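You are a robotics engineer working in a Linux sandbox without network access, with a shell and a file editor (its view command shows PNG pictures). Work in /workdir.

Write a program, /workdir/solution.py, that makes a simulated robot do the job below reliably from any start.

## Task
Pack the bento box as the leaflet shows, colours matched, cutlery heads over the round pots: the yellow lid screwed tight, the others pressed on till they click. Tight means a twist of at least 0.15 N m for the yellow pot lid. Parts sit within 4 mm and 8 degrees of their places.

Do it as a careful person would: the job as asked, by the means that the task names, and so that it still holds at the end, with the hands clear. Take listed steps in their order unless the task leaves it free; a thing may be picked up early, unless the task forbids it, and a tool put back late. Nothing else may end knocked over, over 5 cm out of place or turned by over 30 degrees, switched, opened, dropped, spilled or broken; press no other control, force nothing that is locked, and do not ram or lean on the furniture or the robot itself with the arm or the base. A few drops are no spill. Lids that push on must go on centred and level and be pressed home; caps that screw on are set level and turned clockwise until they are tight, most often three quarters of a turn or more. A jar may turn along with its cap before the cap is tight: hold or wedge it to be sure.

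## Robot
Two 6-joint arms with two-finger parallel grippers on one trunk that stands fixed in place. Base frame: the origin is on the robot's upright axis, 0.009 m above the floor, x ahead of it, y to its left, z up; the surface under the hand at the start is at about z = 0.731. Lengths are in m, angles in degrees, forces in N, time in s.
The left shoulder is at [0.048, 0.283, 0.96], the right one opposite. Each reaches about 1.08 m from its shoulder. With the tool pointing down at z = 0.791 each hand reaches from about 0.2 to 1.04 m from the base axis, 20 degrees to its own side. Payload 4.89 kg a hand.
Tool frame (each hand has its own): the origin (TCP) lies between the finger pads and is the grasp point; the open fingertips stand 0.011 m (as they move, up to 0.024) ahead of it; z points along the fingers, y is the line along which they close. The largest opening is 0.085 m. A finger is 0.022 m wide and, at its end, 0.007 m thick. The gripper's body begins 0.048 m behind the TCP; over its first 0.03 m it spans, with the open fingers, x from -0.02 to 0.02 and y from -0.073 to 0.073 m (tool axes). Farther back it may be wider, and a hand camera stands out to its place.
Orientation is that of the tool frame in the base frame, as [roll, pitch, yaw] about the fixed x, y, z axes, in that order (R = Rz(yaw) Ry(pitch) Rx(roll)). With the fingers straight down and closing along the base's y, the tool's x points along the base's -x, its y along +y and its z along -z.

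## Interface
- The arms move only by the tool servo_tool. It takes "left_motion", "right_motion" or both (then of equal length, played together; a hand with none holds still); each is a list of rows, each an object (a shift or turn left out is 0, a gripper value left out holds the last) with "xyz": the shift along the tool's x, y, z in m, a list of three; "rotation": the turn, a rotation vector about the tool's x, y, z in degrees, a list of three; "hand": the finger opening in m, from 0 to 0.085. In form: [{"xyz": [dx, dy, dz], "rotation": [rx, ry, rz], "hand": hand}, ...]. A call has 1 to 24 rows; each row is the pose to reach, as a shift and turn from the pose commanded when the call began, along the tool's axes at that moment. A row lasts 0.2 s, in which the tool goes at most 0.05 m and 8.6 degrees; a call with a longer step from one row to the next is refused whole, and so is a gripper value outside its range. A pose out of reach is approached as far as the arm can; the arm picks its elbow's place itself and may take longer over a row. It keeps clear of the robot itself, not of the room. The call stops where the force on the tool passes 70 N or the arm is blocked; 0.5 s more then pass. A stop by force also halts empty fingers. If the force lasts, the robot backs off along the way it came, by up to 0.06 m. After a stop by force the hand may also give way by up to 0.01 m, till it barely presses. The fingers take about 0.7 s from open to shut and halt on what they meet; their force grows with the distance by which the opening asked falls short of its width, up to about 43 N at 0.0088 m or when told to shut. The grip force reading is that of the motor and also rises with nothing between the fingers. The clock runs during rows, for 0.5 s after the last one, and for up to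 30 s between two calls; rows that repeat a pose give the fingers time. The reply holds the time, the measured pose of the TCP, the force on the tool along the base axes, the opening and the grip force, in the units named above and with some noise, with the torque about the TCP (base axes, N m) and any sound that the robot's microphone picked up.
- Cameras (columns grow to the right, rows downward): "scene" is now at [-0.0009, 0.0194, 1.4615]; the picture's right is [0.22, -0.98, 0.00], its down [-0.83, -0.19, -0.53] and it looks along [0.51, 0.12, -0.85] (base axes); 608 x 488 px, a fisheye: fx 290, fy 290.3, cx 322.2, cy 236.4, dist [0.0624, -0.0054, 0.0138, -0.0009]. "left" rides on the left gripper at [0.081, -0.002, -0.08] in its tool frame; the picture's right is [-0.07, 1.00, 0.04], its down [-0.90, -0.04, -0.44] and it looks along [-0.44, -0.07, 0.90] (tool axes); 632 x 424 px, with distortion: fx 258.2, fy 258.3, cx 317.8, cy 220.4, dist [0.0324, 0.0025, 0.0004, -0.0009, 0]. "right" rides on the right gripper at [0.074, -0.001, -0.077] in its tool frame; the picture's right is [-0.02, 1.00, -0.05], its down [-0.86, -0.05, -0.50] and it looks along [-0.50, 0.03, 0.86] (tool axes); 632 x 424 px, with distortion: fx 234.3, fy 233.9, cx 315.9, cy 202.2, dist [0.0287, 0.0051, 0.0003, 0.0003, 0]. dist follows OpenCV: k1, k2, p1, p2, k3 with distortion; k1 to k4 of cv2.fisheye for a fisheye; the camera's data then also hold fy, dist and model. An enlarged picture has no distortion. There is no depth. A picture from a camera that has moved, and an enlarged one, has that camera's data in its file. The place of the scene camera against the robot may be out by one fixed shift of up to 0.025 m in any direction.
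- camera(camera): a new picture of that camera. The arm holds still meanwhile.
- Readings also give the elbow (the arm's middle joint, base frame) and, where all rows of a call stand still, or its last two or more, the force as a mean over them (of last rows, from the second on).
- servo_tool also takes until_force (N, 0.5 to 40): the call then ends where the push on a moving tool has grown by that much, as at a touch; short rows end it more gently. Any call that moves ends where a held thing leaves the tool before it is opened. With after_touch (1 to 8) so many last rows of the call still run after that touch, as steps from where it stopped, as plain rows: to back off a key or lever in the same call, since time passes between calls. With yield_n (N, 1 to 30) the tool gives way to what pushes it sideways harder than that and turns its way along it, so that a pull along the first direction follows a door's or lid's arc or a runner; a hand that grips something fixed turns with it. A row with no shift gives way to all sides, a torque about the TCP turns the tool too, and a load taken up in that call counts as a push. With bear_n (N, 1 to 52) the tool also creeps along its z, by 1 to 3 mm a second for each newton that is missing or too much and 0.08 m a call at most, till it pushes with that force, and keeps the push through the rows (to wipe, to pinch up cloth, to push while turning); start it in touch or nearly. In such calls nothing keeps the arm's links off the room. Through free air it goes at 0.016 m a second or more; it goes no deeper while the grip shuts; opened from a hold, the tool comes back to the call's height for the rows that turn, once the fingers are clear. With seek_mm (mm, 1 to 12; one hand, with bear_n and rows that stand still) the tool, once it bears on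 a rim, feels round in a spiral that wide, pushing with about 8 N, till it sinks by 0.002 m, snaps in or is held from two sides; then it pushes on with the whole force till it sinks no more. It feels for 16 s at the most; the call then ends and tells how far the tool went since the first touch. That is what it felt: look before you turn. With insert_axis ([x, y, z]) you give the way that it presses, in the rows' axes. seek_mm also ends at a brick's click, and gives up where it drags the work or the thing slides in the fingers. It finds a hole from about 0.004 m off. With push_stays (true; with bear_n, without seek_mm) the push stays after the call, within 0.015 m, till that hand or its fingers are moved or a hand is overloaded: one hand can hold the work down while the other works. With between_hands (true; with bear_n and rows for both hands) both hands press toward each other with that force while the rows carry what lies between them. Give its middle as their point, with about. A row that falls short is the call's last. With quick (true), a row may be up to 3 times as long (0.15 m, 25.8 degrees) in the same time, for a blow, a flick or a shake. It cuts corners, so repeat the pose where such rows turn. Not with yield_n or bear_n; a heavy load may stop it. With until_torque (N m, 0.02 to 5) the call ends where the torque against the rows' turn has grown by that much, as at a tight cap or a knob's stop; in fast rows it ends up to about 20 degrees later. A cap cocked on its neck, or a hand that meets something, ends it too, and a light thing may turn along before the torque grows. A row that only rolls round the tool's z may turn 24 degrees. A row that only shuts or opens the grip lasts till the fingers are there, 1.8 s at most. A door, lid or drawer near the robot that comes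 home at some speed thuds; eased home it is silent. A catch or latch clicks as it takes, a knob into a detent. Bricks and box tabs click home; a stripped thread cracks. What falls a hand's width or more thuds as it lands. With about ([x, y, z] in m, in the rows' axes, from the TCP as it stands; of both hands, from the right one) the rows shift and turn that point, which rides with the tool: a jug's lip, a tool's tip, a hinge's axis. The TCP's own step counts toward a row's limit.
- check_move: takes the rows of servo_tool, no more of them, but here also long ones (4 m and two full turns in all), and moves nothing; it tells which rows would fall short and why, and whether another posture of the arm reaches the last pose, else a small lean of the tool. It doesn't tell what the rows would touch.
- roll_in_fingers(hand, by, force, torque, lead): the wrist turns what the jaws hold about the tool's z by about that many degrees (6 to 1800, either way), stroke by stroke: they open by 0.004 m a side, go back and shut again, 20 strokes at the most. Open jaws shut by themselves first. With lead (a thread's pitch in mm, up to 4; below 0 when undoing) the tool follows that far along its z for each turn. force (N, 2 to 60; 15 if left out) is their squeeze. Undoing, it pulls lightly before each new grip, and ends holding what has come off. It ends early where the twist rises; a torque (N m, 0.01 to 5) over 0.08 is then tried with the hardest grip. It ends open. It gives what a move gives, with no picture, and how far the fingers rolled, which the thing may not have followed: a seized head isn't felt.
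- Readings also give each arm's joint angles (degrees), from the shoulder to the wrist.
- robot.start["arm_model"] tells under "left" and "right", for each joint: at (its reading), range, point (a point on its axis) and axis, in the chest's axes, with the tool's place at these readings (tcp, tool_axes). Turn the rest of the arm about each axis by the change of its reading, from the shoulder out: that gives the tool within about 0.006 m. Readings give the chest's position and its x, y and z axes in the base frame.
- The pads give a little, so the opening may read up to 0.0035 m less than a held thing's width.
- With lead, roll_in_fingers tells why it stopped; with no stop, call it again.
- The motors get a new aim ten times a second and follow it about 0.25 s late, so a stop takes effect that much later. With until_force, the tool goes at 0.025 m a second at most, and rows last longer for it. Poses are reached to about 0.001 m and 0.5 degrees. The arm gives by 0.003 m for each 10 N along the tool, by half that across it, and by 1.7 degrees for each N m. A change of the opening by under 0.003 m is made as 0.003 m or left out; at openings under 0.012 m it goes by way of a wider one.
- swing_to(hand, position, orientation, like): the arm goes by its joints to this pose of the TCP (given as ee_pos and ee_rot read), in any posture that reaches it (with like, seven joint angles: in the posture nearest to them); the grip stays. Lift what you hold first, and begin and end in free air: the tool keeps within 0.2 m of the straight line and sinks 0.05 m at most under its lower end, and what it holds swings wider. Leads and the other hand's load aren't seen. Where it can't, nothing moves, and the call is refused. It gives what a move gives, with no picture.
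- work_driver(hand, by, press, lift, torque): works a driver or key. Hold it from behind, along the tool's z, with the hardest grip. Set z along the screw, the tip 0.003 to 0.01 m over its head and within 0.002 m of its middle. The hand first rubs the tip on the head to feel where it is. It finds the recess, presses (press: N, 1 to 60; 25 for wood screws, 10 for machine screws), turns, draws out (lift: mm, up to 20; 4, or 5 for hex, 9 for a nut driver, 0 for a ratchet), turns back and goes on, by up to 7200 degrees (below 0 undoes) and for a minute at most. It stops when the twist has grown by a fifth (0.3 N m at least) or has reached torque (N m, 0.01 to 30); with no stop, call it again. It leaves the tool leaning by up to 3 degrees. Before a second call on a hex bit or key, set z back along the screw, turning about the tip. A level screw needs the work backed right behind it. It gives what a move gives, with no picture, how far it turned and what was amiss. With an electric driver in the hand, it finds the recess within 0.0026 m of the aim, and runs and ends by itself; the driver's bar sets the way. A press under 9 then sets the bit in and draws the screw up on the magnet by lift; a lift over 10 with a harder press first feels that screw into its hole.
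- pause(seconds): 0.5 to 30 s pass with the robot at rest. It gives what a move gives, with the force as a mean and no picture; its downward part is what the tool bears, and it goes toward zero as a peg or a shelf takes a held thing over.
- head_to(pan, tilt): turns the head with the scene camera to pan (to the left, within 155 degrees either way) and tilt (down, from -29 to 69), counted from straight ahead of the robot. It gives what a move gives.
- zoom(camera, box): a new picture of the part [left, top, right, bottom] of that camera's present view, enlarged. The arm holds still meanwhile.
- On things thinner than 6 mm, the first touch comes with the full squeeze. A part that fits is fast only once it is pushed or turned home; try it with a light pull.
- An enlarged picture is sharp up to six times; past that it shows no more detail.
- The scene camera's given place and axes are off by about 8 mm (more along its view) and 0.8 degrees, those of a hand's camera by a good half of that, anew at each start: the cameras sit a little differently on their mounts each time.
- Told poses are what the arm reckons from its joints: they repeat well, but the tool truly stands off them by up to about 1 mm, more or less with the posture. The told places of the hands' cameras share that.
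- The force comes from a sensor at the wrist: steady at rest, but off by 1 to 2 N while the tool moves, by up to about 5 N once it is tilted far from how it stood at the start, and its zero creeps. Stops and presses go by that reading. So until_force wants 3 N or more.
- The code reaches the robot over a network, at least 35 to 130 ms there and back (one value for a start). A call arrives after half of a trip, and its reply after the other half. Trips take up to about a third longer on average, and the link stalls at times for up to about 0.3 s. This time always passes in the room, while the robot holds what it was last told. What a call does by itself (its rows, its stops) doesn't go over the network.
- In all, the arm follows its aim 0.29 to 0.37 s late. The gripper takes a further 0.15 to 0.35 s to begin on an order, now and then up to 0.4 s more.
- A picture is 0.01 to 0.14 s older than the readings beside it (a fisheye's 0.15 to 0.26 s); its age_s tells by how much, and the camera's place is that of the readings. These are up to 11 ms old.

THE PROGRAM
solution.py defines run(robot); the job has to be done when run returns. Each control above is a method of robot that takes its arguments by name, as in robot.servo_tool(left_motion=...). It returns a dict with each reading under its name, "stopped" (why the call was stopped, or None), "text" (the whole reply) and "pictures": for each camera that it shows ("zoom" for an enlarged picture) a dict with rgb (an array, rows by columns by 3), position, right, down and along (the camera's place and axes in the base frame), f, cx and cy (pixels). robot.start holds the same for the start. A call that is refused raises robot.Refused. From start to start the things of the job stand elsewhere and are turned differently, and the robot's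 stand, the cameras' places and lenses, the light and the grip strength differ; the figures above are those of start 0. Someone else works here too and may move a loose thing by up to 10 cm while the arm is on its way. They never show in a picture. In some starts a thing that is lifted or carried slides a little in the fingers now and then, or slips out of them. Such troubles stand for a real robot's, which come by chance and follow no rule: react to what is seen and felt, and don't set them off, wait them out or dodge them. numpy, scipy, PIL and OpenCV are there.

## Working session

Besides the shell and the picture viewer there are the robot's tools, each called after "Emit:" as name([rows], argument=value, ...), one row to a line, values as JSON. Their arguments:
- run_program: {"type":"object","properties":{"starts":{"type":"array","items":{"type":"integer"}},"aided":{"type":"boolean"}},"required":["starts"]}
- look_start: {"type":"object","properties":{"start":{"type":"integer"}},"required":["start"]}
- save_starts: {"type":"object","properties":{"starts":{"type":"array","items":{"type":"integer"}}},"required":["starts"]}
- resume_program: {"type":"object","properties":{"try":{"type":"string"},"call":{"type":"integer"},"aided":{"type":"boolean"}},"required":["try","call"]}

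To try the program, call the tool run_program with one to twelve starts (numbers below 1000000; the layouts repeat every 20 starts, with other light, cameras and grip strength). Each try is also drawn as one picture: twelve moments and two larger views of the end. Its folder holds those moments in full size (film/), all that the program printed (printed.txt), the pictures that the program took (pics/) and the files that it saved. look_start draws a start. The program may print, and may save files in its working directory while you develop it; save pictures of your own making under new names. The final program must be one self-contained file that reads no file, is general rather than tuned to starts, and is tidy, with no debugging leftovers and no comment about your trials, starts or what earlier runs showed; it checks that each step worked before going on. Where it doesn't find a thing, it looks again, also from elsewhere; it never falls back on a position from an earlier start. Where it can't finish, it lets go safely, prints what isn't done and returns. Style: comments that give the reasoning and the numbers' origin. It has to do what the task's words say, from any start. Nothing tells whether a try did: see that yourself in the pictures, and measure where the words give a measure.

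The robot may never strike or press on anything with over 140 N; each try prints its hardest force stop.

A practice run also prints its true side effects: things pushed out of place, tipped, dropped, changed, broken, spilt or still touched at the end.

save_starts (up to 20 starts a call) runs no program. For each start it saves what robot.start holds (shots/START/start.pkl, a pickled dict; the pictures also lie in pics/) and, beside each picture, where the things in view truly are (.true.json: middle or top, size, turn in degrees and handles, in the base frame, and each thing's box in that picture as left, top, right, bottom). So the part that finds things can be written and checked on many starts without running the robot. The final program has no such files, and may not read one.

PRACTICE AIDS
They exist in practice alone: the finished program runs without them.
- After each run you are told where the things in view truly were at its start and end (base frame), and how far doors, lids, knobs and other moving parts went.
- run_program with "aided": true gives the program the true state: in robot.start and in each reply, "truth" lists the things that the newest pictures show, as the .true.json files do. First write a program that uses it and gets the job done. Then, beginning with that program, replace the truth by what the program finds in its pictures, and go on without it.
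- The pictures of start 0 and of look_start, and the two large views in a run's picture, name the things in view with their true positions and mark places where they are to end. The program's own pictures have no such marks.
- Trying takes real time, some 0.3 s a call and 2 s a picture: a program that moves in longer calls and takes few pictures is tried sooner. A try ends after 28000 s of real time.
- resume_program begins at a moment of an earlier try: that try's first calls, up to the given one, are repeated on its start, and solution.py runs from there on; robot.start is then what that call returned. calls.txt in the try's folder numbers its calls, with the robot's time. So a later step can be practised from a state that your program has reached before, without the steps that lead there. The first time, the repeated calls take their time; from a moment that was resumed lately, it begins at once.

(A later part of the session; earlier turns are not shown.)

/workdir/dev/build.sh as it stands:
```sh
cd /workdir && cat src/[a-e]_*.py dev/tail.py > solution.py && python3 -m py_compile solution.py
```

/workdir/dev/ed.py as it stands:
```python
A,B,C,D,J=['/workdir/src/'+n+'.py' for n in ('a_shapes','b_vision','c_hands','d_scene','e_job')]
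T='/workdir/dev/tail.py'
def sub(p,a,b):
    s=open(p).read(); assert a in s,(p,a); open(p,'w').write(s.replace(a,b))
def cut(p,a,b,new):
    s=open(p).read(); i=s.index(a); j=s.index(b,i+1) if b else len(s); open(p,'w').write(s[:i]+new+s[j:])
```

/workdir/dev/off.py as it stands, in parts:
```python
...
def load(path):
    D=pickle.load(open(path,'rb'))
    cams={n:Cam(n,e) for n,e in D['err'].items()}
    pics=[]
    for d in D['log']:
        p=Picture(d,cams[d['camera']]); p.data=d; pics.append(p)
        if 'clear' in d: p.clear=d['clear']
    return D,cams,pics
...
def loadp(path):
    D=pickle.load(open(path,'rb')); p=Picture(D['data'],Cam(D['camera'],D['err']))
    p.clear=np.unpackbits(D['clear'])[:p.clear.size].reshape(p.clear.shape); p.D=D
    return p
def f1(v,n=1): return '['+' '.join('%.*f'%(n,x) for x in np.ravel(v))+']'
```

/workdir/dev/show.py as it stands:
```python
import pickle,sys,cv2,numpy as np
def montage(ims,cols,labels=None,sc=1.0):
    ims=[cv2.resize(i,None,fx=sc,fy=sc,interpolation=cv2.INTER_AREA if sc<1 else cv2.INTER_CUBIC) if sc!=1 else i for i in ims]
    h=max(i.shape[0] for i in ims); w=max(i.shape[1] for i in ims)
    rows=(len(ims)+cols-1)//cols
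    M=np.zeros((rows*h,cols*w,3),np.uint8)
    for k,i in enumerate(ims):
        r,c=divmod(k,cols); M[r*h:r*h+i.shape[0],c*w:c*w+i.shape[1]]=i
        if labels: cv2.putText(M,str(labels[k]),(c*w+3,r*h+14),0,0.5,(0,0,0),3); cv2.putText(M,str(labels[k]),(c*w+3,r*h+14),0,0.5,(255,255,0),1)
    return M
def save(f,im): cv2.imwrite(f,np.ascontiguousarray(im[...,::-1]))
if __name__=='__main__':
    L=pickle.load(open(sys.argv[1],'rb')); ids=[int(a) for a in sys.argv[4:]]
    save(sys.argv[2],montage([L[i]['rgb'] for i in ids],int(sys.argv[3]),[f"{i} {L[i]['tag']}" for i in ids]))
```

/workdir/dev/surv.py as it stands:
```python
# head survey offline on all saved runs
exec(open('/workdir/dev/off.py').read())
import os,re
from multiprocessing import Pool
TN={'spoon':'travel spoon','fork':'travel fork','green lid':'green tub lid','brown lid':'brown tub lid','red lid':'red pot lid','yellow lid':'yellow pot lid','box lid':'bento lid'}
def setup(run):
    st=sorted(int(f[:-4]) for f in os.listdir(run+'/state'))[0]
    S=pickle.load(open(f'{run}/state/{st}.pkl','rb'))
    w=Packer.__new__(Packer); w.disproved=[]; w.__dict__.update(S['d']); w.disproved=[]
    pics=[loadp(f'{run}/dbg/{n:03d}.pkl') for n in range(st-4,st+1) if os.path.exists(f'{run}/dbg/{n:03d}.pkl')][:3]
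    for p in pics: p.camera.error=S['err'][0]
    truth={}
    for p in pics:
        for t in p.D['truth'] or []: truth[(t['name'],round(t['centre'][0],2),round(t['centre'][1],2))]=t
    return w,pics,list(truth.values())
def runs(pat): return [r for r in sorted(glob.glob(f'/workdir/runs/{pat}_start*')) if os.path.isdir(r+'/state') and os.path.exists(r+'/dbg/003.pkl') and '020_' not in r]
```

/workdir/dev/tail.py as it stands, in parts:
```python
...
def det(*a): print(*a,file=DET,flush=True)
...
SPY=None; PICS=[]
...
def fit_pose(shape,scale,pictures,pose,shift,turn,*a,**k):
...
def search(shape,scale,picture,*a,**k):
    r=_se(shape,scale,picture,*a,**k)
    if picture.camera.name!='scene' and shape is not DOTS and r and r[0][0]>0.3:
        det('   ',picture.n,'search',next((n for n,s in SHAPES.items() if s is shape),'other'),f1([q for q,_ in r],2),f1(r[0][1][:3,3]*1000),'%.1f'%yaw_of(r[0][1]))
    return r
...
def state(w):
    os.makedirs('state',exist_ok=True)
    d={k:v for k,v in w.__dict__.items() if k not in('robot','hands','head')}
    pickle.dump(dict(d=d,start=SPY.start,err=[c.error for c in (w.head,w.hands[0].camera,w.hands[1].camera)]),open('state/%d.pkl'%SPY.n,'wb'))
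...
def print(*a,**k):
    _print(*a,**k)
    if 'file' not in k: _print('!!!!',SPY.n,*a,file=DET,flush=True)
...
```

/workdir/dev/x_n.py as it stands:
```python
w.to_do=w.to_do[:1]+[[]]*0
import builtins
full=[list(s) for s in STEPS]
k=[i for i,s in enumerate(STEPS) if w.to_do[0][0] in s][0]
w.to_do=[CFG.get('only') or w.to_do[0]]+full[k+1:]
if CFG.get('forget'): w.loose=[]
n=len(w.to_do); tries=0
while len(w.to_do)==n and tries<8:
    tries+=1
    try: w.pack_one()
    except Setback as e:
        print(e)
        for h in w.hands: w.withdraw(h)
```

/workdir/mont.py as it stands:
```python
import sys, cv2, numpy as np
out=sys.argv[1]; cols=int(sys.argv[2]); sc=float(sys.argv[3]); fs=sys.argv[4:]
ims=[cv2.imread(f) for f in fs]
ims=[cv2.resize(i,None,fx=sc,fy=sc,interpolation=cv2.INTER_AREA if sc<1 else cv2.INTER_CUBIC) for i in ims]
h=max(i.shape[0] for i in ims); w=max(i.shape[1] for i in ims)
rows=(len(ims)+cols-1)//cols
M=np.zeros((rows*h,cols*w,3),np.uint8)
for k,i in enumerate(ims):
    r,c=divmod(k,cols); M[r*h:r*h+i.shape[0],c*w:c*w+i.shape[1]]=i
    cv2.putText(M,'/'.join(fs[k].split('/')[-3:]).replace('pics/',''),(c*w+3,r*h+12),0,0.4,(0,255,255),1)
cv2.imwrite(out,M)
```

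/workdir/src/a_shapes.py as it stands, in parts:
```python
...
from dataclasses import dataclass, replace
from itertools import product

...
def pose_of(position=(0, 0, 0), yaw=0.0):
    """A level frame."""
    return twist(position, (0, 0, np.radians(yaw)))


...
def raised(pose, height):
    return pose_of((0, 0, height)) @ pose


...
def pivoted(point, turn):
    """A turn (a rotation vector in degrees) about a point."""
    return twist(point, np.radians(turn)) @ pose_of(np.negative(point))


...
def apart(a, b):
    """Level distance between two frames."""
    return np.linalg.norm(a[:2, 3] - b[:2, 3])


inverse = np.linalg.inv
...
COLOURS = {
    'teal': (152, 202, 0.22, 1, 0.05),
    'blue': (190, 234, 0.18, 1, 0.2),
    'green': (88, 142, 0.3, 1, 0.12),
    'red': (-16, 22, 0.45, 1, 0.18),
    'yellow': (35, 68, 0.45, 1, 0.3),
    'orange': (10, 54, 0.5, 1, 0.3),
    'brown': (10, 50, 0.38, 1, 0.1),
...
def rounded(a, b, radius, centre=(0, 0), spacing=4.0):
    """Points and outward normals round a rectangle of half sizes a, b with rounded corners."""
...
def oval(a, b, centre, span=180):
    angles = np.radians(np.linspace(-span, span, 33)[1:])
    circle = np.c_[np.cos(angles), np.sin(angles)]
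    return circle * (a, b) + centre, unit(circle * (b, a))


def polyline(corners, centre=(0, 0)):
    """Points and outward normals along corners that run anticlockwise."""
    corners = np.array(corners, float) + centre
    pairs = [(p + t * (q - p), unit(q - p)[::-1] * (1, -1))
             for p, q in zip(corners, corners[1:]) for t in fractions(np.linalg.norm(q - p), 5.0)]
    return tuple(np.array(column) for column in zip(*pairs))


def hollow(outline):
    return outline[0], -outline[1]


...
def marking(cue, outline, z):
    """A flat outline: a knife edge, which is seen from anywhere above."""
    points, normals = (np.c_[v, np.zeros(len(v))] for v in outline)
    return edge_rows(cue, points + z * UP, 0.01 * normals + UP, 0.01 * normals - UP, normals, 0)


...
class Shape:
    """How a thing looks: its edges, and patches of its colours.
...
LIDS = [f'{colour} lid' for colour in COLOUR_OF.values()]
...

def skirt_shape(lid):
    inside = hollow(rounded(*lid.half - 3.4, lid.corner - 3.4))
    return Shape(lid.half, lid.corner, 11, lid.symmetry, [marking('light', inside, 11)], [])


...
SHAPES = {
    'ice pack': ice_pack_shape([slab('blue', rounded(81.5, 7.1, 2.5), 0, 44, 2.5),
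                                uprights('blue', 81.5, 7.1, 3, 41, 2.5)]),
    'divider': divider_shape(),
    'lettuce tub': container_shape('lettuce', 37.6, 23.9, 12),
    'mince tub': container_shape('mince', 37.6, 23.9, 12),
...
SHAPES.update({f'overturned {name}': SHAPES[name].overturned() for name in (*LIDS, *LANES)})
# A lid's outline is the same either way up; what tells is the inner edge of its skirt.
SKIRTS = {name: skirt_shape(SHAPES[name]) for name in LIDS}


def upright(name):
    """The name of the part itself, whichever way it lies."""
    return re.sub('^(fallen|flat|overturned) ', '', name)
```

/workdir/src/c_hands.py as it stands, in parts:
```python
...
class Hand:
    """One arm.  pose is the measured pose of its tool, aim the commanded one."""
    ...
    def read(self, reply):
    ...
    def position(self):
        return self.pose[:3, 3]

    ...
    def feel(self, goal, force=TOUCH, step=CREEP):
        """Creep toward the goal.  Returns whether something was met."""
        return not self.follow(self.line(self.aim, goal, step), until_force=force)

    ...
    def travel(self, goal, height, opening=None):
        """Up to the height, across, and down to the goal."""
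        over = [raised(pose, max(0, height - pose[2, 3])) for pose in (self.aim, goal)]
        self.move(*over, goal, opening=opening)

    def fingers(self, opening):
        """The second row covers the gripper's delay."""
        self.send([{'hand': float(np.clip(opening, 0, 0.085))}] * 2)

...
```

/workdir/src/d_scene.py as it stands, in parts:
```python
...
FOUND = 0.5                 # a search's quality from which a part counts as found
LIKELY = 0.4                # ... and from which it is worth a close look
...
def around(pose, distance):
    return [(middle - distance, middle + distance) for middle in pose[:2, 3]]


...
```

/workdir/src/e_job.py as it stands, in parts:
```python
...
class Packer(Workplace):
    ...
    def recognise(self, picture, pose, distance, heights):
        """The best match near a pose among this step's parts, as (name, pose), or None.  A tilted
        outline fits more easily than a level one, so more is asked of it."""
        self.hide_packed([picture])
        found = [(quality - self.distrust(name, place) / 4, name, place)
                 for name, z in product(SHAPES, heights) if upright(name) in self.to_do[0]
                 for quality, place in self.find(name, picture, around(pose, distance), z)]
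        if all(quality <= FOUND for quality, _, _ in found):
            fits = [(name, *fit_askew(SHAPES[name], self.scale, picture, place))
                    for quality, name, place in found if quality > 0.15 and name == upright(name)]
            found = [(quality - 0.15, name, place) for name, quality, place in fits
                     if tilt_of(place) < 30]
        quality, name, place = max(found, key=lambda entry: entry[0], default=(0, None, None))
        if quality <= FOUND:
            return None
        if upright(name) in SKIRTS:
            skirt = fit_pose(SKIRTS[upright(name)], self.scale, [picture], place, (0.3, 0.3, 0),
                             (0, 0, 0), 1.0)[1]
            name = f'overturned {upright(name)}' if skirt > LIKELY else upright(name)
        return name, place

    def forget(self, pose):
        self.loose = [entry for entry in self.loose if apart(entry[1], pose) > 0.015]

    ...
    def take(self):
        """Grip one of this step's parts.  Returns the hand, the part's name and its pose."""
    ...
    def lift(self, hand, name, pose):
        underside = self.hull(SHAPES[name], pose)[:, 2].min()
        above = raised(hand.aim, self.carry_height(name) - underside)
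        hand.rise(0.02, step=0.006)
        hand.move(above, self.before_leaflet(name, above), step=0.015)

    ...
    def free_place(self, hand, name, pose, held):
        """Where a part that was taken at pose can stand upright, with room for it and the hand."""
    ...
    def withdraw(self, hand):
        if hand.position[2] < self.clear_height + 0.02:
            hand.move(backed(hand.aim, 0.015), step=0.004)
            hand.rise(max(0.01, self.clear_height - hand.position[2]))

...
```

```bash
cd /workdir && cat /tmp/h2.py; echo ------; cat /tmp/h.py; echo -----; cat /tmp/h3.py; ls runs/056_start163 runs/056_start163/state; ls -d runs/05*
```

```text
exec(open('/workdir/dev/off.py').read())
import re,collections; COLOURS["orange"]=(8,54,0.42,1,0.3)
def sub(name,head):
    s=SHAPES[name]; return Shape(s.half,2,9,360,[s.rows[(s.points[:,0]>24)==head]],[])
def meas(name,ps):
    _,sc,po,su=max((e for e in ps[-1].D['fits'] if e[0]==name),key=lambda e:e[3]) if ps[-1].D['fits'] else (0,SC,PO[name],0)
    po=fit_standing(SHAPES[name],sc,ps[-1:],po,rise=0)[0]
    out=[]
    if name=='spoon': return [0]
    p=ps[0]
    q=[search(SHAPES[n],sc,p,around(po,0.016),po[2,3])[0] for n in ('fork','overturned fork')]
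    out+=[100*(q[1][0]-q[0][0])]
    po=q[0][1]
    e=marking('light',(np.array([(25,y) for y in np.linspace(-4,4,12)]),np.tile((1,0),(12,1))),8)
    out.append(10*fit_pose(Shape((75,12),2,9,360,[e],[]),sc,[p],po,(.3,.3,0),(0,0,0),1.8)[1])
    out.append(1000*(fit_standing(sub(name,True),sc,[p],po,3.0,rise=5)[0]-po)[2,3])
    if out[1]<5 or out[0]>-3: print(f1(out),f1(apply(inverse(po),p.pose[:3,3])*1000))
    return out
S=pickle.load(open(sorted(glob.glob('runs/056_start163/state/*.pkl'))[-1],'rb'))['d']; SC=S['scale']; PO=dict(S['loose'])
for name,pairs in (('fork',((514,516),(519,521))),('spoon',((524,526),(529,531)))):
    for pr in pairs: print('over',name,f1(meas(name,[loadp(f'runs/056_start163/dbg/{n}.pkl') for n in pr])))
res=collections.defaultdict(list)
for d in sorted(glob.glob('runs/0[34]*_start*')):
    try: L=open(d+'/detail.txt').read()
    except: continue
    for n,name,n0 in set(re.findall(r' (\d+) fit take (spoon|fork) [01]\.[05-9].*\n +(\d+) fit take',L)):
        try: ps=[loadp(f'{d}/dbg/{int(k):03d}.pkl') for k in (n0,n)]
        except Exception as e: continue
        res[name].append(meas(name,ps))
for k,v in res.items():
    v=np.array(v); print(k,len(v)); 
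    for q in (0,5,50,95,100): print('  ',q,f1(np.percentile(v,q,axis=0)))
------
exec(open('/workdir/dev/off.py').read())
import re,collections
def sub(name,head):
    s=SHAPES[name]; return Shape(s.half,2,9,360,[s.rows[(s.points[:,0]>24)==head]],[])
def meas(name,ps):
    _,sc,po,su=max((e for e in ps[-1].D['fits'] if e[0]==name),key=lambda e:e[3]) if ps[-1].D['fits'] else (0,SC,PO[name],0)
    po=fit_standing(SHAPES[name],sc,ps[-1:],po,rise=0)[0]
    out=[]
    for views in (ps,ps[-1:]):
        a,b=[fit_standing(sub(name,h),sc,views,po,3.0,rise=5) for h in (True,False)]
        out+=[1000*(a[0]-po)[2,3],1000*(a[0]-b[0])[2,3],a[1]]
    return out
S=pickle.load(open(sorted(glob.glob('runs/056_start163/state/*.pkl'))[-1],'rb'))['d']; SC=S['scale']; PO=dict(S['loose'])
for name,pairs in (('fork',((514,516),(519,521))),('spoon',((524,526),(529,531)))):
    for pr in pairs: print('over',name,f1(meas(name,[loadp(f'runs/056_start163/dbg/{n}.pkl') for n in pr])))
res=collections.defaultdict(list)
for d in sorted(glob.glob('runs/0[34]*_start*')):
    try: L=open(d+'/detail.txt').read()
    except: continue
    for n,name,n0 in set(re.findall(r' (\d+) fit take (spoon|fork) [01]\.[05-9].*\n +(\d+) fit take',L)):
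        try: ps=[loadp(f'{d}/dbg/{int(k):03d}.pkl') for k in (n0,n)]
        except Exception as e: continue
        res[name].append(meas(name,ps))
for k,v in res.items():
    v=np.array(v); print(k,len(v)); 
    for q in (0,5,50,95,100): print('  ',q,f1(np.percentile(v,q,axis=0)))
-----
exec(open('/workdir/dev/off.py').read())
import re
S=pickle.load(open(sorted(glob.glob('runs/056_start163/state/*.pkl'))[-1],'rb'))['d']; SC=S['scale']; PO=dict(S['loose'])
def hs(p,name,po,sc):
    pts=np.vstack([x[1] for x in SHAPES[name].patches])
    rgb=sample(p.smooth,p.project(apply(sized(po,sc),pts)))
    return cv2.cvtColor(rgb[:,None],cv2.COLOR_RGB2HSV)[:,0]
h=hs(loadp('runs/056_start163/dbg/514.pkl'),'fork',PO['fork'],SC); print(f1(h[:,0],0),f1(h[:,1],2),f1(h[:,2],2))
R=[]
for d in sorted(glob.glob('runs/0[34]*_start*')):
    try: L=open(d+'/detail.txt').read()
    except: continue
    for n,name,n0 in set(re.findall(r' (\d+) fit take (spoon|fork) [01]\.[05-9].*\n +(\d+) fit take',L)):
        p=loadp(f'{d}/dbg/{int(n0):03d}.pkl'); _,sc,po,su=max((e for e in p.D['fits'] if e[0]==name),key=lambda e:e[3])
        h=hs(p,name,po,sc); R.append([np.percentile(h[:,0],25),np.percentile(h[:,1],25)])
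print(np.percentile(R,(0,2,5,25,50,100),axis=0).round(2).T)
runs/056_start163:
calls.txt
dbg
detail.txt
film
film.png
pics
printed.txt
solution.py
state

runs/056_start163/state:
511.pkl
runs/050_start158
runs/051_start158
runs/052_start158
runs/053_start158
runs/054_start163
runs/055_start163
runs/056_start163
```

```bash
cd /workdir && cat > /tmp/e6.py <<'EOF'
exec(open('/workdir/dev/ed.py').read())
sub(A,'''def skirt_shape(lid):
    inside = hollow(rounded(*lid.half - 3.4, lid.corner - 3.4))
    return Shape(lid.half, lid.corner, 11, lid.symmetry, [marking('light', inside, 11)], [])
''','''def shaded_edge(shape, outline, z):
    return Shape(shape.half, shape.corner, z, shape.symmetry, [marking('light', outline, z)], [])


def skirt_shape(lid):
    return shaded_edge(lid, hollow(rounded(*lid.half - 3.4, lid.corner - 3.4)), 11)
''')
sub(A,'''# A lid's outline is the same either way up; what tells is the inner edge of its skirt.
SKIRTS = {name: skirt_shape(SHAPES[name]) for name in LIDS}
''','''# These outlines are much the same either way up.  What tells is an edge that shows one way only:
# the inside of a lid's skirt, the spoon's hollow, the step from the fork's handle down to its head.
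TELLTALES = {f'overturned {name}': skirt_shape(SHAPES[name]) for name in LIDS}
TELLTALES['spoon'] = shaded_edge(SHAPES['spoon'], hollow(oval(21, 10.5, (51, 0))), 6.7)
TELLTALES['fork'] = shaded_edge(SHAPES['fork'], polyline([(25, -4), (25, 0), (25, 4)]), 8)
''')
sub(J,'''        if upright(name) in SKIRTS:
            skirt = fit_pose(SKIRTS[upright(name)], self.scale, [picture], place, (0.3, 0.3, 0),
                             (0, 0, 0), 1.0)[1]
            name = f'overturned {upright(name)}' if skirt > LIKELY else upright(name)
        return name, place
''','''        for way, other in permutations((upright(name), f'overturned {upright(name)}')):
            if way in TELLTALES:
                support = fit_pose(TELLTALES[way], self.scale, [picture], place, (0.3, 0.3, 0),
                                   (0, 0, 0), 1.8 if way == 'fork' else 1.0)[1]
                name = way if support > 1 / 3 else other
        return name, place
''')
sub(A,'from itertools import product','from itertools import permutations, product')
EOF
python3 /tmp/e6.py && cat > dev/tell.py <<'EOF'
exec(open('/workdir/dev/off.py').read())
import re,collections,multiprocessing as mp
class W(Packer):
    def __init__(s,sc,names):
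        s.scale=sc; s.to_do=[names,['box lid']]; s.packed={}; s.disproved=[]; s.leaflet=pose_of((2,0,0)); s.leaflet_half=0
def meas(name,p,sc,po):
    w=W(sc,['spoon','fork']); r=w.recognise(p,po,0.016,[po[2,3]])
    if not r: return None,0,0
    sup=fit_pose(TELLTALES[upright(r[0])],sc,[p],r[1],(.3,.3,0),(0,0,0),1.8 if name=='fork' else 1)[1]
    return r[0],sup,1000*apart(r[1],po)
S=pickle.load(open(sorted(glob.glob('runs/056_start163/state/*.pkl'))[-1],'rb'))['d']; SC=S['scale']; PO=dict(S['loose'])
for name,ns in (('fork',(514,519)),('spoon',(524,529))):
    for n in ns: print('over',name,meas(name,loadp(f'runs/056_start163/dbg/{n}.pkl'),SC,PO[name]))
jobs=[]
for d in sorted(glob.glob('runs/0[34]*_start*')):
    try: L=open(d+'/detail.txt').read()
    except: continue
    for n,name,n0 in set(re.findall(r' (\d+) fit take (spoon|fork) [01]\.[05-9].*\n +(\d+) fit take',L)):
        for k in (int(n0),int(n0)-2): jobs.append((d,name,k))
def do(j):
    d,name,k=j
    try: p=loadp(f'{d}/dbg/{k:03d}.pkl'); _,sc,po,su=max((e for e in p.D['fits'] if e[0]==name),key=lambda e:e[3])
    except Exception as e: return None
    return d,k,name,*meas(name,p,sc,po)
cv2.setNumThreads(1)
R=[r for r in mp.Pool(4).map(do,jobs) if r]
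print(len(R))
for name in ('spoon','fork'):
    v=[r for r in R if r[2]==name]; print(name,len(v),np.percentile([r[4] for r in v],(0,2,10,50)).round(2),np.percentile([r[5] for r in v],(50,90,100)).round(2))
for r in R:
    if r[2]!=r[3] or r[4]<0.5: print(r)
EOF
nproc; time python3 dev/tell.py
```

```text
2
over fork (None, 0, 0)
over fork ('overturned fork', 0.0, np.float64(0.4123499732267651))
over spoon ('overturned spoon', 0.0, np.float64(1.4390232191108303))
over spoon ('overturned spoon', 0.0, np.float64(1.6221731532128265))
156
spoon 73 [0.08 0.23 0.5  0.58] [0.1  0.33 4.1 ]
fork 83 [0.   0.89 1.   1.  ] [0.04 0.14 0.4 ]
('runs/038_start15', 647, 'fork', 'overturned fork', 0.0, np.float64(0.0019207536420813177))
('runs/038_start16', 485, 'spoon', 'overturned spoon', np.float64(0.0839160839160839), np.float64(4.099916764252066))
('runs/038_start16', 483, 'spoon', 'overturned spoon', np.float64(0.16083916083916083), np.float64(3.310599683506302))
('runs/041_start35', 506, 'spoon', 'overturned spoon', np.float64(0.3076923076923077), np.float64(2.546813376636006))
real	0m31.399s
user	0m59.105s
sys	0m1.060s
```

```bash
cd /workdir && python3 mont.py /tmp/m.png 2 1.0 runs/038_start15/dbg/647.jpg runs/038_start16/dbg/485.jpg runs/041_start35/dbg/506.jpg runs/056_start163/dbg/524.jpg
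```

```text
(no output)
```

View /tmp/m.png

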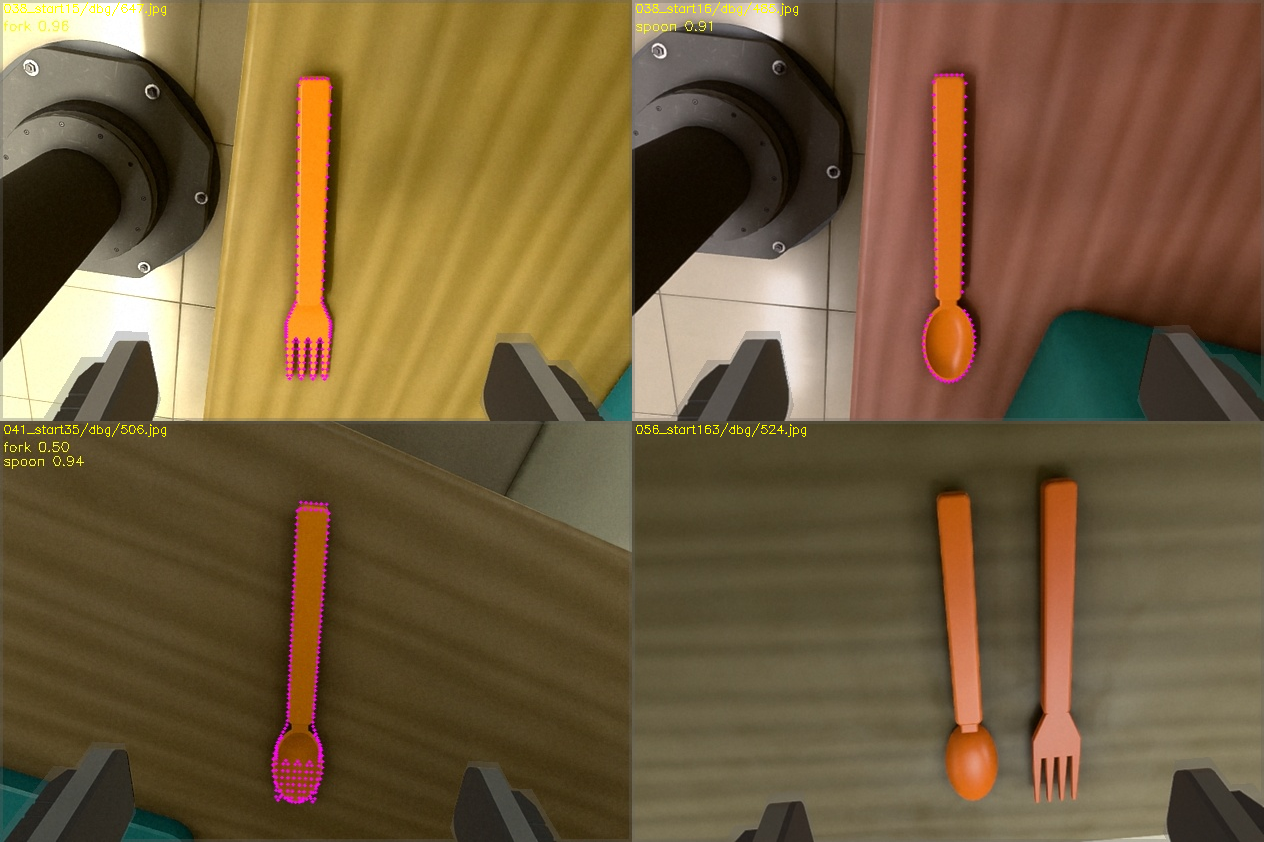

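```bash
cd /workdir && cat > dev/tell2.py <<'EOF'
exec(open('/workdir/dev/off.py').read())
import re,collections,multiprocessing as mp
COLOURS["orange"]=(8,54,0.42,1,0.3)
def meas(name,p,sc,po):
    q=[(search(SHAPES[n],sc,p,around(po,0.016),po[2,3])+[(0,po)])[0] for n in (name,'overturned '+name)]
    return [q[0][0],q[1][0]-q[0][0]]+[fit_pose(TELLTALES[name],sc,[p],q[0][1],(.3,.3,0),(0,0,0),r)[1] for r in (1,1.8)]
S=pickle.load(open(sorted(glob.glob('runs/056_start163/state/*.pkl'))[-1],'rb'))['d']; SC=S['scale']; PO=dict(S['loose'])
for name,ns in (('fork',(514,519,524,529)),('spoon',(514,519,524,529))):
    for n in ns: print('over',name,f1(meas(name,loadp(f'runs/056_start163/dbg/{n}.pkl'),SC,PO[name]),2))
jobs=[]
for d in sorted(glob.glob('runs/0[234]*_start*')):
    try: L=open(d+'/detail.txt').read()
    except: continue
    for n,name,n0 in set(re.findall(r' (\d+) fit take (spoon|fork) [01]\.[05-9].*\n +(\d+) fit take',L)):
        for k in (int(n0),int(n0)-2): jobs.append((d,name,k))
def do(j):
    d,name,k=j
    try: p=loadp(f'{d}/dbg/{k:03d}.pkl'); _,sc,po,su=max((e for e in p.D['fits'] if e[0]==name),key=lambda e:e[3])
    except Exception as e: return None
    return d,k,name,meas(name,p,sc,po)
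cv2.setNumThreads(1)
R=[r for r in mp.Pool(2).map(do,jobs) if r]
for name in ('spoon','fork'):
    v=np.array([r[3] for r in R if r[2]==name]); print(name,len(v)); print(np.percentile(v,(0,2,10,50,90,98,100),axis=0).T.round(2))
for r in R:
    if r[3][2]<0.5: print(r[:3],f1(r[3],2))
EOF
time python3 dev/tell2.py
```

```text
over fork [0.76 0.14 0.00 0.00]
over fork [0.93 0.05 0.00 0.00]
over fork [0.67 0.13 0.00 0.00]
over fork [0.82 0.03 0.00 0.00]
over spoon [0.90 0.10 0.00 0.00]
over spoon [0.92 0.02 0.00 0.00]
over spoon [0.88 0.12 0.00 0.00]
over spoon [0.87 0.13 0.00 0.00]
spoon 73
[[ 0.71  0.81  0.93  0.97  1.    1.    1.  ]
 [-0.3  -0.29 -0.24 -0.05  0.    0.07  0.1 ]
 [ 0.5   0.5   0.54  0.58  0.76  0.86  0.88]
 [ 0.5   0.5   0.54  0.58  0.76  0.86  0.88]]
fork 83
[[ 0.9   0.91  0.93  0.99  1.    1.    1.  ]
 [-0.24 -0.23 -0.2  -0.13 -0.05 -0.01 -0.01]
 [ 0.    0.89  1.    1.    1.    1.    1.  ]
 [ 0.    0.89  1.    1.    1.    1.    1.  ]]
('runs/038_start15', 647, 'fork') [0.95 -0.06 0.00 0.00]
real	0m18.890s
user	0m34.088s
sys	0m1.074s
```

```bash
cd /workdir && cat > /tmp/e7.py <<'EOF'
exec(open('/workdir/dev/ed.py').read())
cut(J,"        quality, name, place = max(found, key=lambda entry: entry[0], default=(0, None, None))\n","    def forget(self",'''        found = sorted((entry for entry in found if entry[0] > FOUND), key=lambda entry: entry[0])
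        return self.way_up(picture, [entry[1:] for entry in found]) if found else None

    def way_up(self, picture, matches):
        """The last and best of the matches (name, pose), unless a tell-tale edge says otherwise."""
        name, pose = matches[-1]
        for way in TELLTALES.keys() & {upright(name), f'overturned {upright(name)}'}:
            place = dict(matches).get(way, pose)
            if fit_pose(TELLTALES[way], self.scale, [picture], place, (0.3, 0.3, 0), (0, 0, 0),
                        1.0)[1] > 1 / 3:
                return way, place
        return upright(name) if name in TELLTALES else name, pose

''')
sub(A,'from itertools import permutations, product','from itertools import product')
sub(A,"'orange': (10, 54, 0.5, 1, 0.3)","'orange': (8, 54, 0.42, 1, 0.3)")
EOF
cat dev/ed.py; python3 /tmp/e7.py; sed -n '/def recognise/,/def doubt/p' src/e_job.py; python3 dev/tell.py; cat dev/surv4.py; ls dev/surv*
```

```text
A,B,C,D,J=['/workdir/src/'+n+'.py' for n in ('a_shapes','b_vision','c_hands','d_scene','e_job')]
T='/workdir/dev/tail.py'
def sub(p,a,b):
    s=open(p).read(); assert a in s,(p,a); open(p,'w').write(s.replace(a,b))
def cut(p,a,b,new):
    s=open(p).read(); i=s.index(a); j=s.index(b,i+1) if b else len(s); open(p,'w').write(s[:i]+new+s[j:])
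    def recognise(self, picture, pose, distance, heights):
        """The best match near a pose among this step's parts, as (name, pose), or None.  A tilted
        outline fits more easily than a level one, so more is asked of it."""
        self.hide_packed([picture])
        found = [(quality - self.distrust(name, place) / 4, name, place)
                 for name, z in product(SHAPES, heights) if upright(name) in self.to_do[0]
                 for quality, place in self.find(name, picture, around(pose, distance), z)]
        if all(quality <= FOUND for quality, _, _ in found):
            fits = [(name, *fit_askew(SHAPES[name], self.scale, picture, place))
                    for quality, name, place in found if quality > 0.15 and name == upright(name)]
            found = [(quality - 0.15, name, place) for name, quality, place in fits
                     if tilt_of(place) < 30]
        found = sorted((entry for entry in found if entry[0] > FOUND), key=lambda entry: entry[0])
        return self.way_up(picture, [entry[1:] for entry in found]) if found else None

    def way_up(self, picture, matches):
        """The last and best of the matches (name, pose), unless a tell-tale edge says otherwise."""
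        name, pose = matches[-1]
        for way in TELLTALES.keys() & {upright(name), f'overturned {upright(name)}'}:
            place = dict(matches).get(way, pose)
            if fit_pose(TELLTALES[way], self.scale, [picture], place, (0.3, 0.3, 0), (0, 0, 0),
                        1.0)[1] > 1 / 3:
                return way, place
        return upright(name) if name in TELLTALES else name, pose

    def forget(self, pose):
        self.loose = [entry for entry in self.loose if apart(entry[1], pose) > 0.015]

    def doubt(self, name, pose, reason):
over fork ('overturned fork', 0.0, np.float64(2.0226524387058906))
over fork ('overturned fork', 0.0, np.float64(0.4123499732267651))
over spoon ('overturned spoon', 0.0, np.float64(2.229641868697819))
over spoon ('overturned spoon', 0.0, np.float64(1.6303958087768358))
156
spoon 73 [0.5  0.5  0.54 0.58] [0.07 0.33 0.9 ]
fork 83 [0.   0.89 1.   1.  ] [0.06 0.27 0.45]
('runs/038_start15', 647, 'fork', 'fork', 0.0, np.float64(0.002487185134022886))
exec(open('/workdir/dev/surv.py').read())
def one(run):
    w,pics,truth=setup(run); old=w.loose
    w.survey(pics,SHAPES); out=[]
    for name,pose in w.loose:
        T=[t['centre'][:2] for t in truth if t['name']==TN.get(name,name)] if truth else [p[:2,3] for n,p in old if n==name]
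        d=[np.linalg.norm(np.array(t)-pose[:2,3]) for t in T]
        if not d or min(d)>0.016: out.append('%s off %s at %s'%(name,f1(np.array(d)*1000,0),f1(pose[:2,3]*1000,0)))
    miss=[n for n in SHAPES if n not in dict(w.loose)]
    return run[-12:]+' %d '%(len(w.loose))+' '.join(out)+(' MISSING %s'%miss if miss else '')
if __name__=='__main__':
    with Pool(2) as P:
        for l in P.imap(one,sum((runs(a) for a in sys.argv[1:]),[])):
            if not l.endswith(' 15 '): print(l)
dev/surv.py
dev/surv1.py
dev/surv2.py
dev/surv3.py
dev/surv4.py
```

```bash
cd /workdir && cat dev/surv.py && sed -i "s/w.survey(pics,SHAPES)/w.survey(pics,{upright(n) for n in SHAPES})/; s/for n in SHAPES if n not in dict(w.loose)/for n in SHAPES if n==upright(n) and n not in dict(w.loose)/" dev/surv4.py && ls -d runs/* | cut -d_ -f1 | uniq -c | tr '\n' ' '; df -h . | tail -1
```

```text
# head survey offline on all saved runs
exec(open('/workdir/dev/off.py').read())
import os,re
from multiprocessing import Pool
TN={'spoon':'travel spoon','fork':'travel fork','green lid':'green tub lid','brown lid':'brown tub lid','red lid':'red pot lid','yellow lid':'yellow pot lid','box lid':'bento lid'}
def setup(run):
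    st=sorted(int(f[:-4]) for f in os.listdir(run+'/state'))[0]
    S=pickle.load(open(f'{run}/state/{st}.pkl','rb'))
    w=Packer.__new__(Packer); w.disproved=[]; w.__dict__.update(S['d']); w.disproved=[]
    pics=[loadp(f'{run}/dbg/{n:03d}.pkl') for n in range(st-4,st+1) if os.path.exists(f'{run}/dbg/{n:03d}.pkl')][:3]
    for p in pics: p.camera.error=S['err'][0]
    truth={}
    for p in pics:
        for t in p.D['truth'] or []: truth[(t['name'],round(t['centre'][0],2),round(t['centre'][1],2))]=t
    return w,pics,list(truth.values())
def runs(pat): return [r for r in sorted(glob.glob(f'/workdir/runs/{pat}_start*')) if os.path.isdir(r+'/state') and os.path.exists(r+'/dbg/003.pkl') and '020_' not in r]
      1 runs/001       1 runs/003       1 runs/004       1 runs/005       1 runs/006       2 runs/007       1 runs/008       1 runs/009       1 runs/010       1 runs/011       1 runs/012       1 runs/013       1 runs/014       1 runs/015       1 runs/016       1 runs/017       1 runs/018       1 runs/019       4 runs/020       3 runs/021       6 runs/022       1 runs/023       6 runs/024       6 runs/025       6 runs/026       1 runs/027       6 runs/028       6 runs/031       6 runs/032       5 runs/033       1 runs/034       1 runs/035       1 runs/036       1 runs/037       5 runs/038       1 runs/039       1 runs/040       6 runs/041       1 runs/042       1 runs/043       1 runs/044       1 runs/045       1 runs/046       1 runs/047       8 runs/048      12 runs/049       1 runs/050       1 runs/051       1 runs/052       1 runs/053       1 runs/054       1 runs/055       1 runs/056 /dev/vda        252G   20G   62G  24% /
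```

```bash
cd /workdir && sed -n '508,515p' runs/056_start163/calls.txt | cut -c1-150; grep -n "^51[0-3] " runs/056_start163/detail.txt | cut -c1-120; echo '{"state":"/workdir/runs/056_start163/state/511.pkl","exec":"/workdir/dev/x_n.py"}' > dev/cfg.json; sh dev/build.sh; (time python3 dev/surv4.py '03[1238]' '04[189]') 2>&1 | tail -20
```

```text
508 955.8 s servo_tool
509 957.7 s servo_tool
510 959.4 s servo_tool
511 960.4 s servo_tool
512 966.9 s servo_tool
513 968.6 s servo_tool
514 968.7 s zoom
515 971.4 s servo_tool
92:510 r send<move<withdraw 5  p [449.9 -379.9 876.1] [-179.7 0.0 179.9] F [-0.6 -0.9 -0.9] T [0.12 -0.10 -0.02] w 15.2/
93:511 r send<move<rise<withdraw 2  p [449.7 -379.9 886.3] [-179.7 0.0 179.9] F [-0.2 -0.9 -1.2] T [0.13 -0.03 -0.01] w 
95:512 r send<move<travel 24  p [441.6 -415.9 869.9] [-179.9 -0.1 21.1] F [-0.4 -0.1 0.2] T [0.01 -0.07 0.00] w 85.2/0 
96:513 r send<move<travel 5  p [440.7 -419.8 868.2] [-179.8 -0.1 0.4] F [-0.8 0.8 -0.6] T [-0.10 -0.12 -0.01] w 85.2/0 
  File "/workdir/dev/surv4.py", line 4, in one
    w.survey(pics,{upright(n) for n in SHAPES}); out=[]
    ~~~~~~~~^^^^^^^^^^^^^^^^^^^^^^^^^^^^^^^^^^^
  File "<string>", line 1225, in survey
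AttributeError: 'Packer' object has no attribute 'hands'
"""

The above exception was the direct cause of the following exception:

Traceback (most recent call last):
  File "/workdir/dev/surv4.py", line 13, in <module>
    for l in P.imap(one,sum((runs(a) for a in sys.argv[1:]),[])):
             ~~~~~~^^^^^^^^^^^^^^^^^^^^^^^^^^^^^^^^^^^^^^^^^^^^^
AttributeError: 'Packer' object has no attribute 'hands'

real	0m0.884s
user	0m1.110s
sys	0m0.142s
```

```bash
cd /workdir && python3 - <<'EOF'
exec(open('/workdir/dev/ed.py').read())
sub('/workdir/dev/surv.py',"w.disproved=[]\n    pics","w.disproved=[]\n    import types; w.hands=[Hand(types.SimpleNamespace(start=S['start']),s) for s in ('left','right')]\n    pics")
EOF
(time python3 dev/surv4.py '03[1238]' '04[189]') 2>&1 | tail -20
```

```text
Still running in the background as job /tmp/bash_jobs.1000/4a99abb6d730 (pid 13926).
```

Emit:
resume_program(try="056_start163", call=511)

```text
start 163: the program ran to its end; ended at 1240 s after 145 calls; force stops 0; side effects: none; picture: runs/057_start163/film.png
truly, at the start (base frame, m): bento box middle [0.553, -0.025, 0.781], turned -167.0 degrees; ice pack middle [0.385, -0.187, 0.767], turned 164.0 degrees; divider middle [0.602, -0.279, 0.772], turned 105.0 degrees; divider middle [0.638, -0.269, 0.772], turned 105.0 degrees; lettuce tub middle [0.511, -0.275, 0.764], turned -92.0 degrees; mince tub middle [0.385, -0.336, 0.764], turned 157.0 degrees; salsa pot middle [0.643, -0.523, 0.764], turned 115.0 degrees; dressing pot middle [0.72, -0.229, 0.764], turned 30.0 degrees; travel fork middle [0.361, 0.277, 0.749], turned -103.0 degrees; travel spoon middle [0.338, 0.089, 0.749], turned -96.0 degrees; cutlery rest middle [0.425, 0.239,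 0.751], turned -100.0 degrees; green tub lid middle [0.376, -0.476, 0.75], turned 119.0 degrees; brown tub lid middle [0.66, -0.441, 0.75], turned 24.0 degrees; red pot lid middle [0.469, -0.536, 0.75], turned 130.0 degrees; yellow pot lid middle [0.463, -0.609, 0.75], turned -99.0 degrees; bento lid middle [0.618, 0.205, 0.763], turned 178.0 degrees
truly, at the end (base frame, m): bento box middle [0.556, -0.023, 0.781], turned -168.0 degrees; ice pack middle [0.556, -0.022, 0.771], turned 13.0 degrees; divider middle [0.616, -0.01, 0.771], turned -168.0 degrees; divider middle [0.497, -0.035, 0.771], turned -167.0 degrees; lettuce tub middle [0.625, -0.053, 0.768], turned -168.0 degrees; mince tub middle [0.606, 0.034, 0.768], turned -168.0 degrees; salsa pot middle [0.506, -0.079, 0.768], turned 37.0 degrees; dressing pot middle [0.488, 0.008, 0.768], turned -49.0 degrees; travel fork middle [0.56, -0.038, 0.806], turned -167.0 degrees; travel spoon middle [0.553, -0.009, 0.806], turned -168.0 degrees; cutlery rest middle [0.556, -0.023, 0.801], turned -168.0 degrees; green tub lid middle [0.625, -0.053, 0.785], turned -167.0 degrees; brown tub lid middle [0.606, 0.034, 0.785], turned 13.0 degrees; red pot lid middle [0.506, -0.079, 0.785], turned 83.0 degrees; yellow pot lid middle [0.488, 0.008, 0.785], turned 80.0 degrees; bento lid middle [0.618, 0.205, 0.763], turned 178.0 degrees
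the spoon has to be set down for another grasp
the fork has to be set down for another grasp
left: [['box lid']] calls 656 cpu 7
```

```bash
cd /workdir && cat /tmp/bash_jobs.1000/4a99abb6d730/stdout; cat > dev/x_f.py <<'EOF'
hand,name,pose=w.take()
held=inverse(hand.pose)@pose
w.lift(hand,name,pose)
place=w.free_place(hand,'cutlery rest',pose,held)
tool=place@pivoted((0,0,0),(25,0,0))@inverse(held)
hand.travel(raised(tool,0.1),hand.position[2])
hand.feel(raised(tool,0.003))
hand.holding=None; hand.fingers(0.085); w.withdraw(hand)
w.loose=[]
state(w); det('==== state',SPY.n)
exec(open('/workdir/dev/x_n.py').read())
EOF
echo '{"state":"/workdir/runs/049_start158/state/79.pkl","exec":"/workdir/dev/x_f.py"}' > dev/cfg.json
```

```text
(no output)
```

Emit:
resume_program(try="049_start158", call=79)

```text
start 158: the program ran to its end; ended at 336 s after 69 calls; force stops 0; side effects: none; picture: runs/058_start158/film.png
truly, at the start (base frame, m): bento box middle [0.584, 0.051, 0.776], turned -3.0 degrees; ice pack middle [0.299, 0.088, 0.762], turned 175.0 degrees; divider middle [0.369, -0.16, 0.762], turned 88.0 degrees; divider middle [0.425, -0.145, 0.767], turned 89.0 degrees; lettuce tub middle [0.477, -0.071, 0.759], turned -16.0 degrees; mince tub middle [0.537, -0.16, 0.759], turned -61.0 degrees; salsa pot middle [0.505, -0.339, 0.759], turned 162.0 degrees; dressing pot middle [0.495, -0.26, 0.759], turned -136.0 degrees; travel fork middle [0.318, 0.411, 0.745], turned 99.0 degrees; travel spoon middle [0.343, 0.185, 0.745], turned 98.0 degrees; cutlery rest middle [0.418, 0.112, 0.747], turned 96.0 degrees; green tub lid middle [0.694, -0.116, 0.746], turned -150.0 degrees; brown tub lid middle [0.409, -0.263, 0.746], turned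 -154.0 degrees; red pot lid middle [0.691, -0.347, 0.746], turned 36.0 degrees; yellow pot lid middle [0.33, -0.119, 0.746], turned -92.0 degrees; bento lid middle [0.576, 0.387, 0.758], turned 61.0 degrees
truly, at the end (base frame, m): bento box middle [0.585, 0.051, 0.776], turned -3.0 degrees; ice pack middle [0.585, 0.052, 0.766], turned 177.0 degrees; divider middle [0.618, -0.401, 0.743], turned 88.0 degrees; divider middle [0.641, 0.048, 0.766], turned -3.0 degrees; lettuce tub middle [0.477, -0.071, 0.759], turned -16.0 degrees; mince tub middle [0.537, -0.16, 0.759], turned -61.0 degrees; salsa pot middle [0.505, -0.339, 0.759], turned 162.0 degrees; dressing pot middle [0.495, -0.26, 0.759], turned -136.0 degrees; travel fork middle [0.318, 0.411, 0.745], turned 99.0 degrees; travel spoon middle [0.343, 0.185, 0.745], turned 98.0 degrees; cutlery rest middle [0.418, 0.112, 0.747], turned 96.0 degrees; green tub lid middle [0.694, -0.116, 0.746], turned -150.0 degrees; brown tub lid middle [0.409, -0.263, 0.746], turned -154.0 degrees; red pot lid middle [0.691, -0.347, 0.746], turned 36.0 degrees; yellow pot lid middle [0.33, -0.119, 0.746], turned -92.0 degrees; bento lid middle [0.576, 0.387, 0.758], turned 61.0 degrees
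the right hand does not reach that far
the right hand does not reach that far
the right hand does not reach that far
the right hand does not reach that far
the right hand does not reach that far
the right hand does not reach that far
the right hand does not reach that far
gave up: the right hand does not reach that far
left: [['divider'], ['lettuce tub', 'mince tub', 'salsa pot', 'dressing pot'], ['green lid', 'brown lid', 'red lid', 'yellow lid'], ['cutlery rest'], ['spoon', 'fork'], ['box lid']] calls 148 cpu 48
```

```bash
cd /workdir && cat /tmp/bash_jobs.1000/4a99abb6d730/stdout; tail -42 runs/058_start158/detail.txt | cut -c1-260; tail -3 runs/058_start158/calls.txt
```

```text
/031_start44 15 brown lid off [20] at [663 -247]
/032_start44 15 brown lid off [20] at [664 -247]
/033_start13 15 mince tub off [261] at [777 115]
/041_start33 15 spoon off [309] at [667 243] fork off [308] at [465 477]

real	17m31.287s
user	33m22.028s
sys	0m17.423s
120 r send<feel<set_down<lower 24 {'until_force': 4.0} p [642.3 49.4 834.8] [179.7 -0.1 176.8] F [-0.1 -0.3 1.3] T [0.05 0.01 0.01] w 4.1/31 stopped in row 23 
121 r send<move<lower 3  p [642.3 48.7 838.7] [179.8 -0.1 177.3] F [0.2 -0.3 0.2] T [0.05 0.04 0.00] w 4.1/30 
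122 r send<feel<set_down<lower 24 {'until_force': 4.0} p [642.4 48.8 803.8] [179.8 -0.1 177.3] F [-0.2 0.0 0.9] T [0.00 -0.01 0.02] w 4.1/31 
123 r send<feel<set_down<lower 10 {'until_force': 4.0} p [642.7 49.0 794.2] [-179.8 0.0 177.3] F [0.0 0.6 1.2] T [-0.06 0.02 0.02] w 4.1/30 stopped in row 10 
== lower divider True off [-0.8 0.2 -0.4] [0.2 0.0 -0.4]
    124 fit <genexpr> box 0.98 d [0.0 0.4 0.2] [0.0 0.0 -0.1] at [584.9 51.9 740.8] -3.0
125 r send<fingers<let_go 2  p [641.7 48.6 794.2] [-179.7 0.0 177.3] F [0.0 0.3 0.5] T [-0.05 0.02 0.00] w 13.9/0 
126 r send<move<withdraw<let_go 5  p [641.6 48.7 809.4] [-179.8 0.0 177.3] F [-0.4 -0.8 0.4] T [0.10 -0.03 0.01] w 13.9/0 
127 r send<move<rise<withdraw 4  p [641.8 48.7 854.2] [-179.8 0.0 177.3] F [0.1 0.2 0.3] T [-0.03 0.04 -0.01] w 13.9/0 
128 r send<move<travel<inspect 4  p [641.9 48.5 883.5] [-179.8 0.1 176.9] F [-0.3 -0.5 -0.4] T [0.08 -0.02 0.00] w 84.7/0 
129 r send<move<travel<find_box 6  p [557.4 52.3 883.5] [-179.8 0.1 176.9] F [0.5 -0.5 0.0] T [0.07 0.08 0.01] w 84.7/0 
    130 fit find_box box 0.90 d [0.1 -0.2 -0.1] [0.0 0.0 -0.0] at [585.0 51.3 740.5] -2.8
131 r send<move<inspect 5  p [683.4 46.9 883.8] [179.8 0.0 176.8] F [-0.3 -0.3 0.7] T [0.03 -0.03 0.00] w 84.7/0 
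    132 fit inspect divider 1.00 d [-1.2 -0.3 0.0] [0.0 0.0 0.7] at [640.5 48.6 744.5] -2.5
==== state 132 left [['divider']] cpu 46
133 r send<move<travel<flip 21  p [360.4 -419.8 923.1] [179.7 0.1 153.5] F [0.1 0.2 0.4] T [-0.02 0.03 0.01] w 84.7/0 
134 swing right [0.360 -0.420 0.924] like [-27 -25 0 142 -63 -90 -0] got [-27 6 0 118 -56 -90 -0] None
135 r send<move<travel<approach 24  p [242.9 -302.2 893.5] [-180.0 0.1 123.3] F [0.4 -0.4 0.1] T [0.06 0.07 0.00] w 84.7/0 
136 r send<move<travel<approach 1  p [242.9 -302.3 893.5] [-180.0 0.1 123.2] F [0.3 -0.7 0.1] T [0.10 0.07 0.00] w 84.7/0 
    137 search divider [0.44 0.44 0.33 0.33 0.21 0.11] [233.0 -305.9 745.9] 109.1
    137 search flat divider [0.32 0.18 0.18 0.09 0.08 0.04] [242.1 -305.3 746.4] 3.0
    137 askew divider 0.57 [231.6 -304.6 750.0] tilt 5
    137 askew divider 0.61 [261.4 -296.3 757.2] tilt 26
    138 search divider [0.58 0.58 0.58 0.57 0.54 0.47] [205.1 -399.4 745.8] 43.0
    138 search flat divider [0.39 0.37 0.34 0.30 0.23 0.19] [214.0 -437.6 746.2] 0.8
139 r send<move<travel<approach 24  p [238.2 -313.5 888.5] [179.9 -0.1 90.2] F [0.4 0.1 0.3] T [-0.01 0.09 0.01] w 84.7/0 right hand out of reach, approached as far as the arm can: row 7 (row 7: the arm would meet the robot's body; short by 0.004 m and 9.0 deg
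!!!! 139 the right hand does not reach that far
140 r send<move<travel<approach 24  p [237.9 -313.4 889.7] [179.9 -0.1 90.3] F [0.6 0.0 0.4] T [0.00 0.11 0.01] w 84.7/0 right hand out of reach, approached as far as the arm can: row 1 (row 1: the arm would meet the robot's body; short by 0.005 m and 0.0 degr
!!!! 140 the right hand does not reach that far
141 r send<move<travel<approach 24  p [237.9 -313.4 889.6] [179.9 -0.1 90.3] F [0.5 0.0 0.0] T [0.00 0.11 0.00] w 84.7/0 right hand out of reach, approached as far as the arm can: row 1 (row 1: the arm would meet the robot's body; short by 0.004 m and 0.0 degr
!!!! 141 the right hand does not reach that far
142 r send<move<travel<approach 24  p [238.0 -313.4 889.6] [179.9 -0.1 90.3] F [0.5 -0.3 0.4] T [0.04 0.09 0.01] w 84.7/0 right hand out of reach, approached as far as the arm can: row 1 (row 1: the arm would meet the robot's body; short by 0.004 m and 0.0 deg
!!!! 142 the right hand does not reach that far
143 r send<move<travel<approach 24  p [237.9 -313.4 889.6] [179.9 -0.1 90.3] F [0.5 0.1 0.3] T [-0.01 0.09 0.00] w 84.7/0 right hand out of reach, approached as far as the arm can: row 1 (row 1: the arm would meet the robot's body; short by 0.004 m and 0.0 deg
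!!!! 143 the right hand does not reach that far
144 r send<move<travel<approach 24  p [238.0 -313.4 889.6] [179.9 -0.1 90.3] F [0.3 0.1 0.6] T [-0.01 0.08 0.01] w 84.7/0 right hand out of reach, approached as far as the arm can: row 1 (row 1: the arm would meet the robot's body; short by 0.004 m and 0.0 deg
!!!! 144 the right hand does not reach that far
145 r send<move<travel<approach 24  p [237.9 -313.4 889.6] [179.9 -0.1 90.3] F [0.4 0.0 0.4] T [-0.01 0.09 0.01] w 84.7/0 right hand out of reach, approached as far as the arm can: row 1 (row 1: the arm would meet the robot's body; short by 0.004 m and 0.0 deg
!!!! 145 the right hand does not reach that far
146 r send<move<travel<flip 20  p [237.9 -313.4 889.6] [179.9 -0.1 90.3] F [0.5 0.1 0.4] T [-0.02 0.10 0.00] w 84.7/0 right hand out of reach, approached as far as the arm can: row 1 (row 1: the arm would meet the robot's body; short by 0.034 m and 0.0 degrees
!!!! 146 gave up: the right hand does not reach that far
!!!! 148 left: [['divider'], ['lettuce tub', 'mince tub', 'salsa pot', 'dressing pot'], ['green lid', 'brown lid', 'red lid', 'yellow lid'], ['cutlery rest'], ['spoon', 'fork'], ['box lid']] calls 148 cpu 48
146 335.7 s servo_tool
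147 335.8 s zoom
148 335.9 s zoom
```

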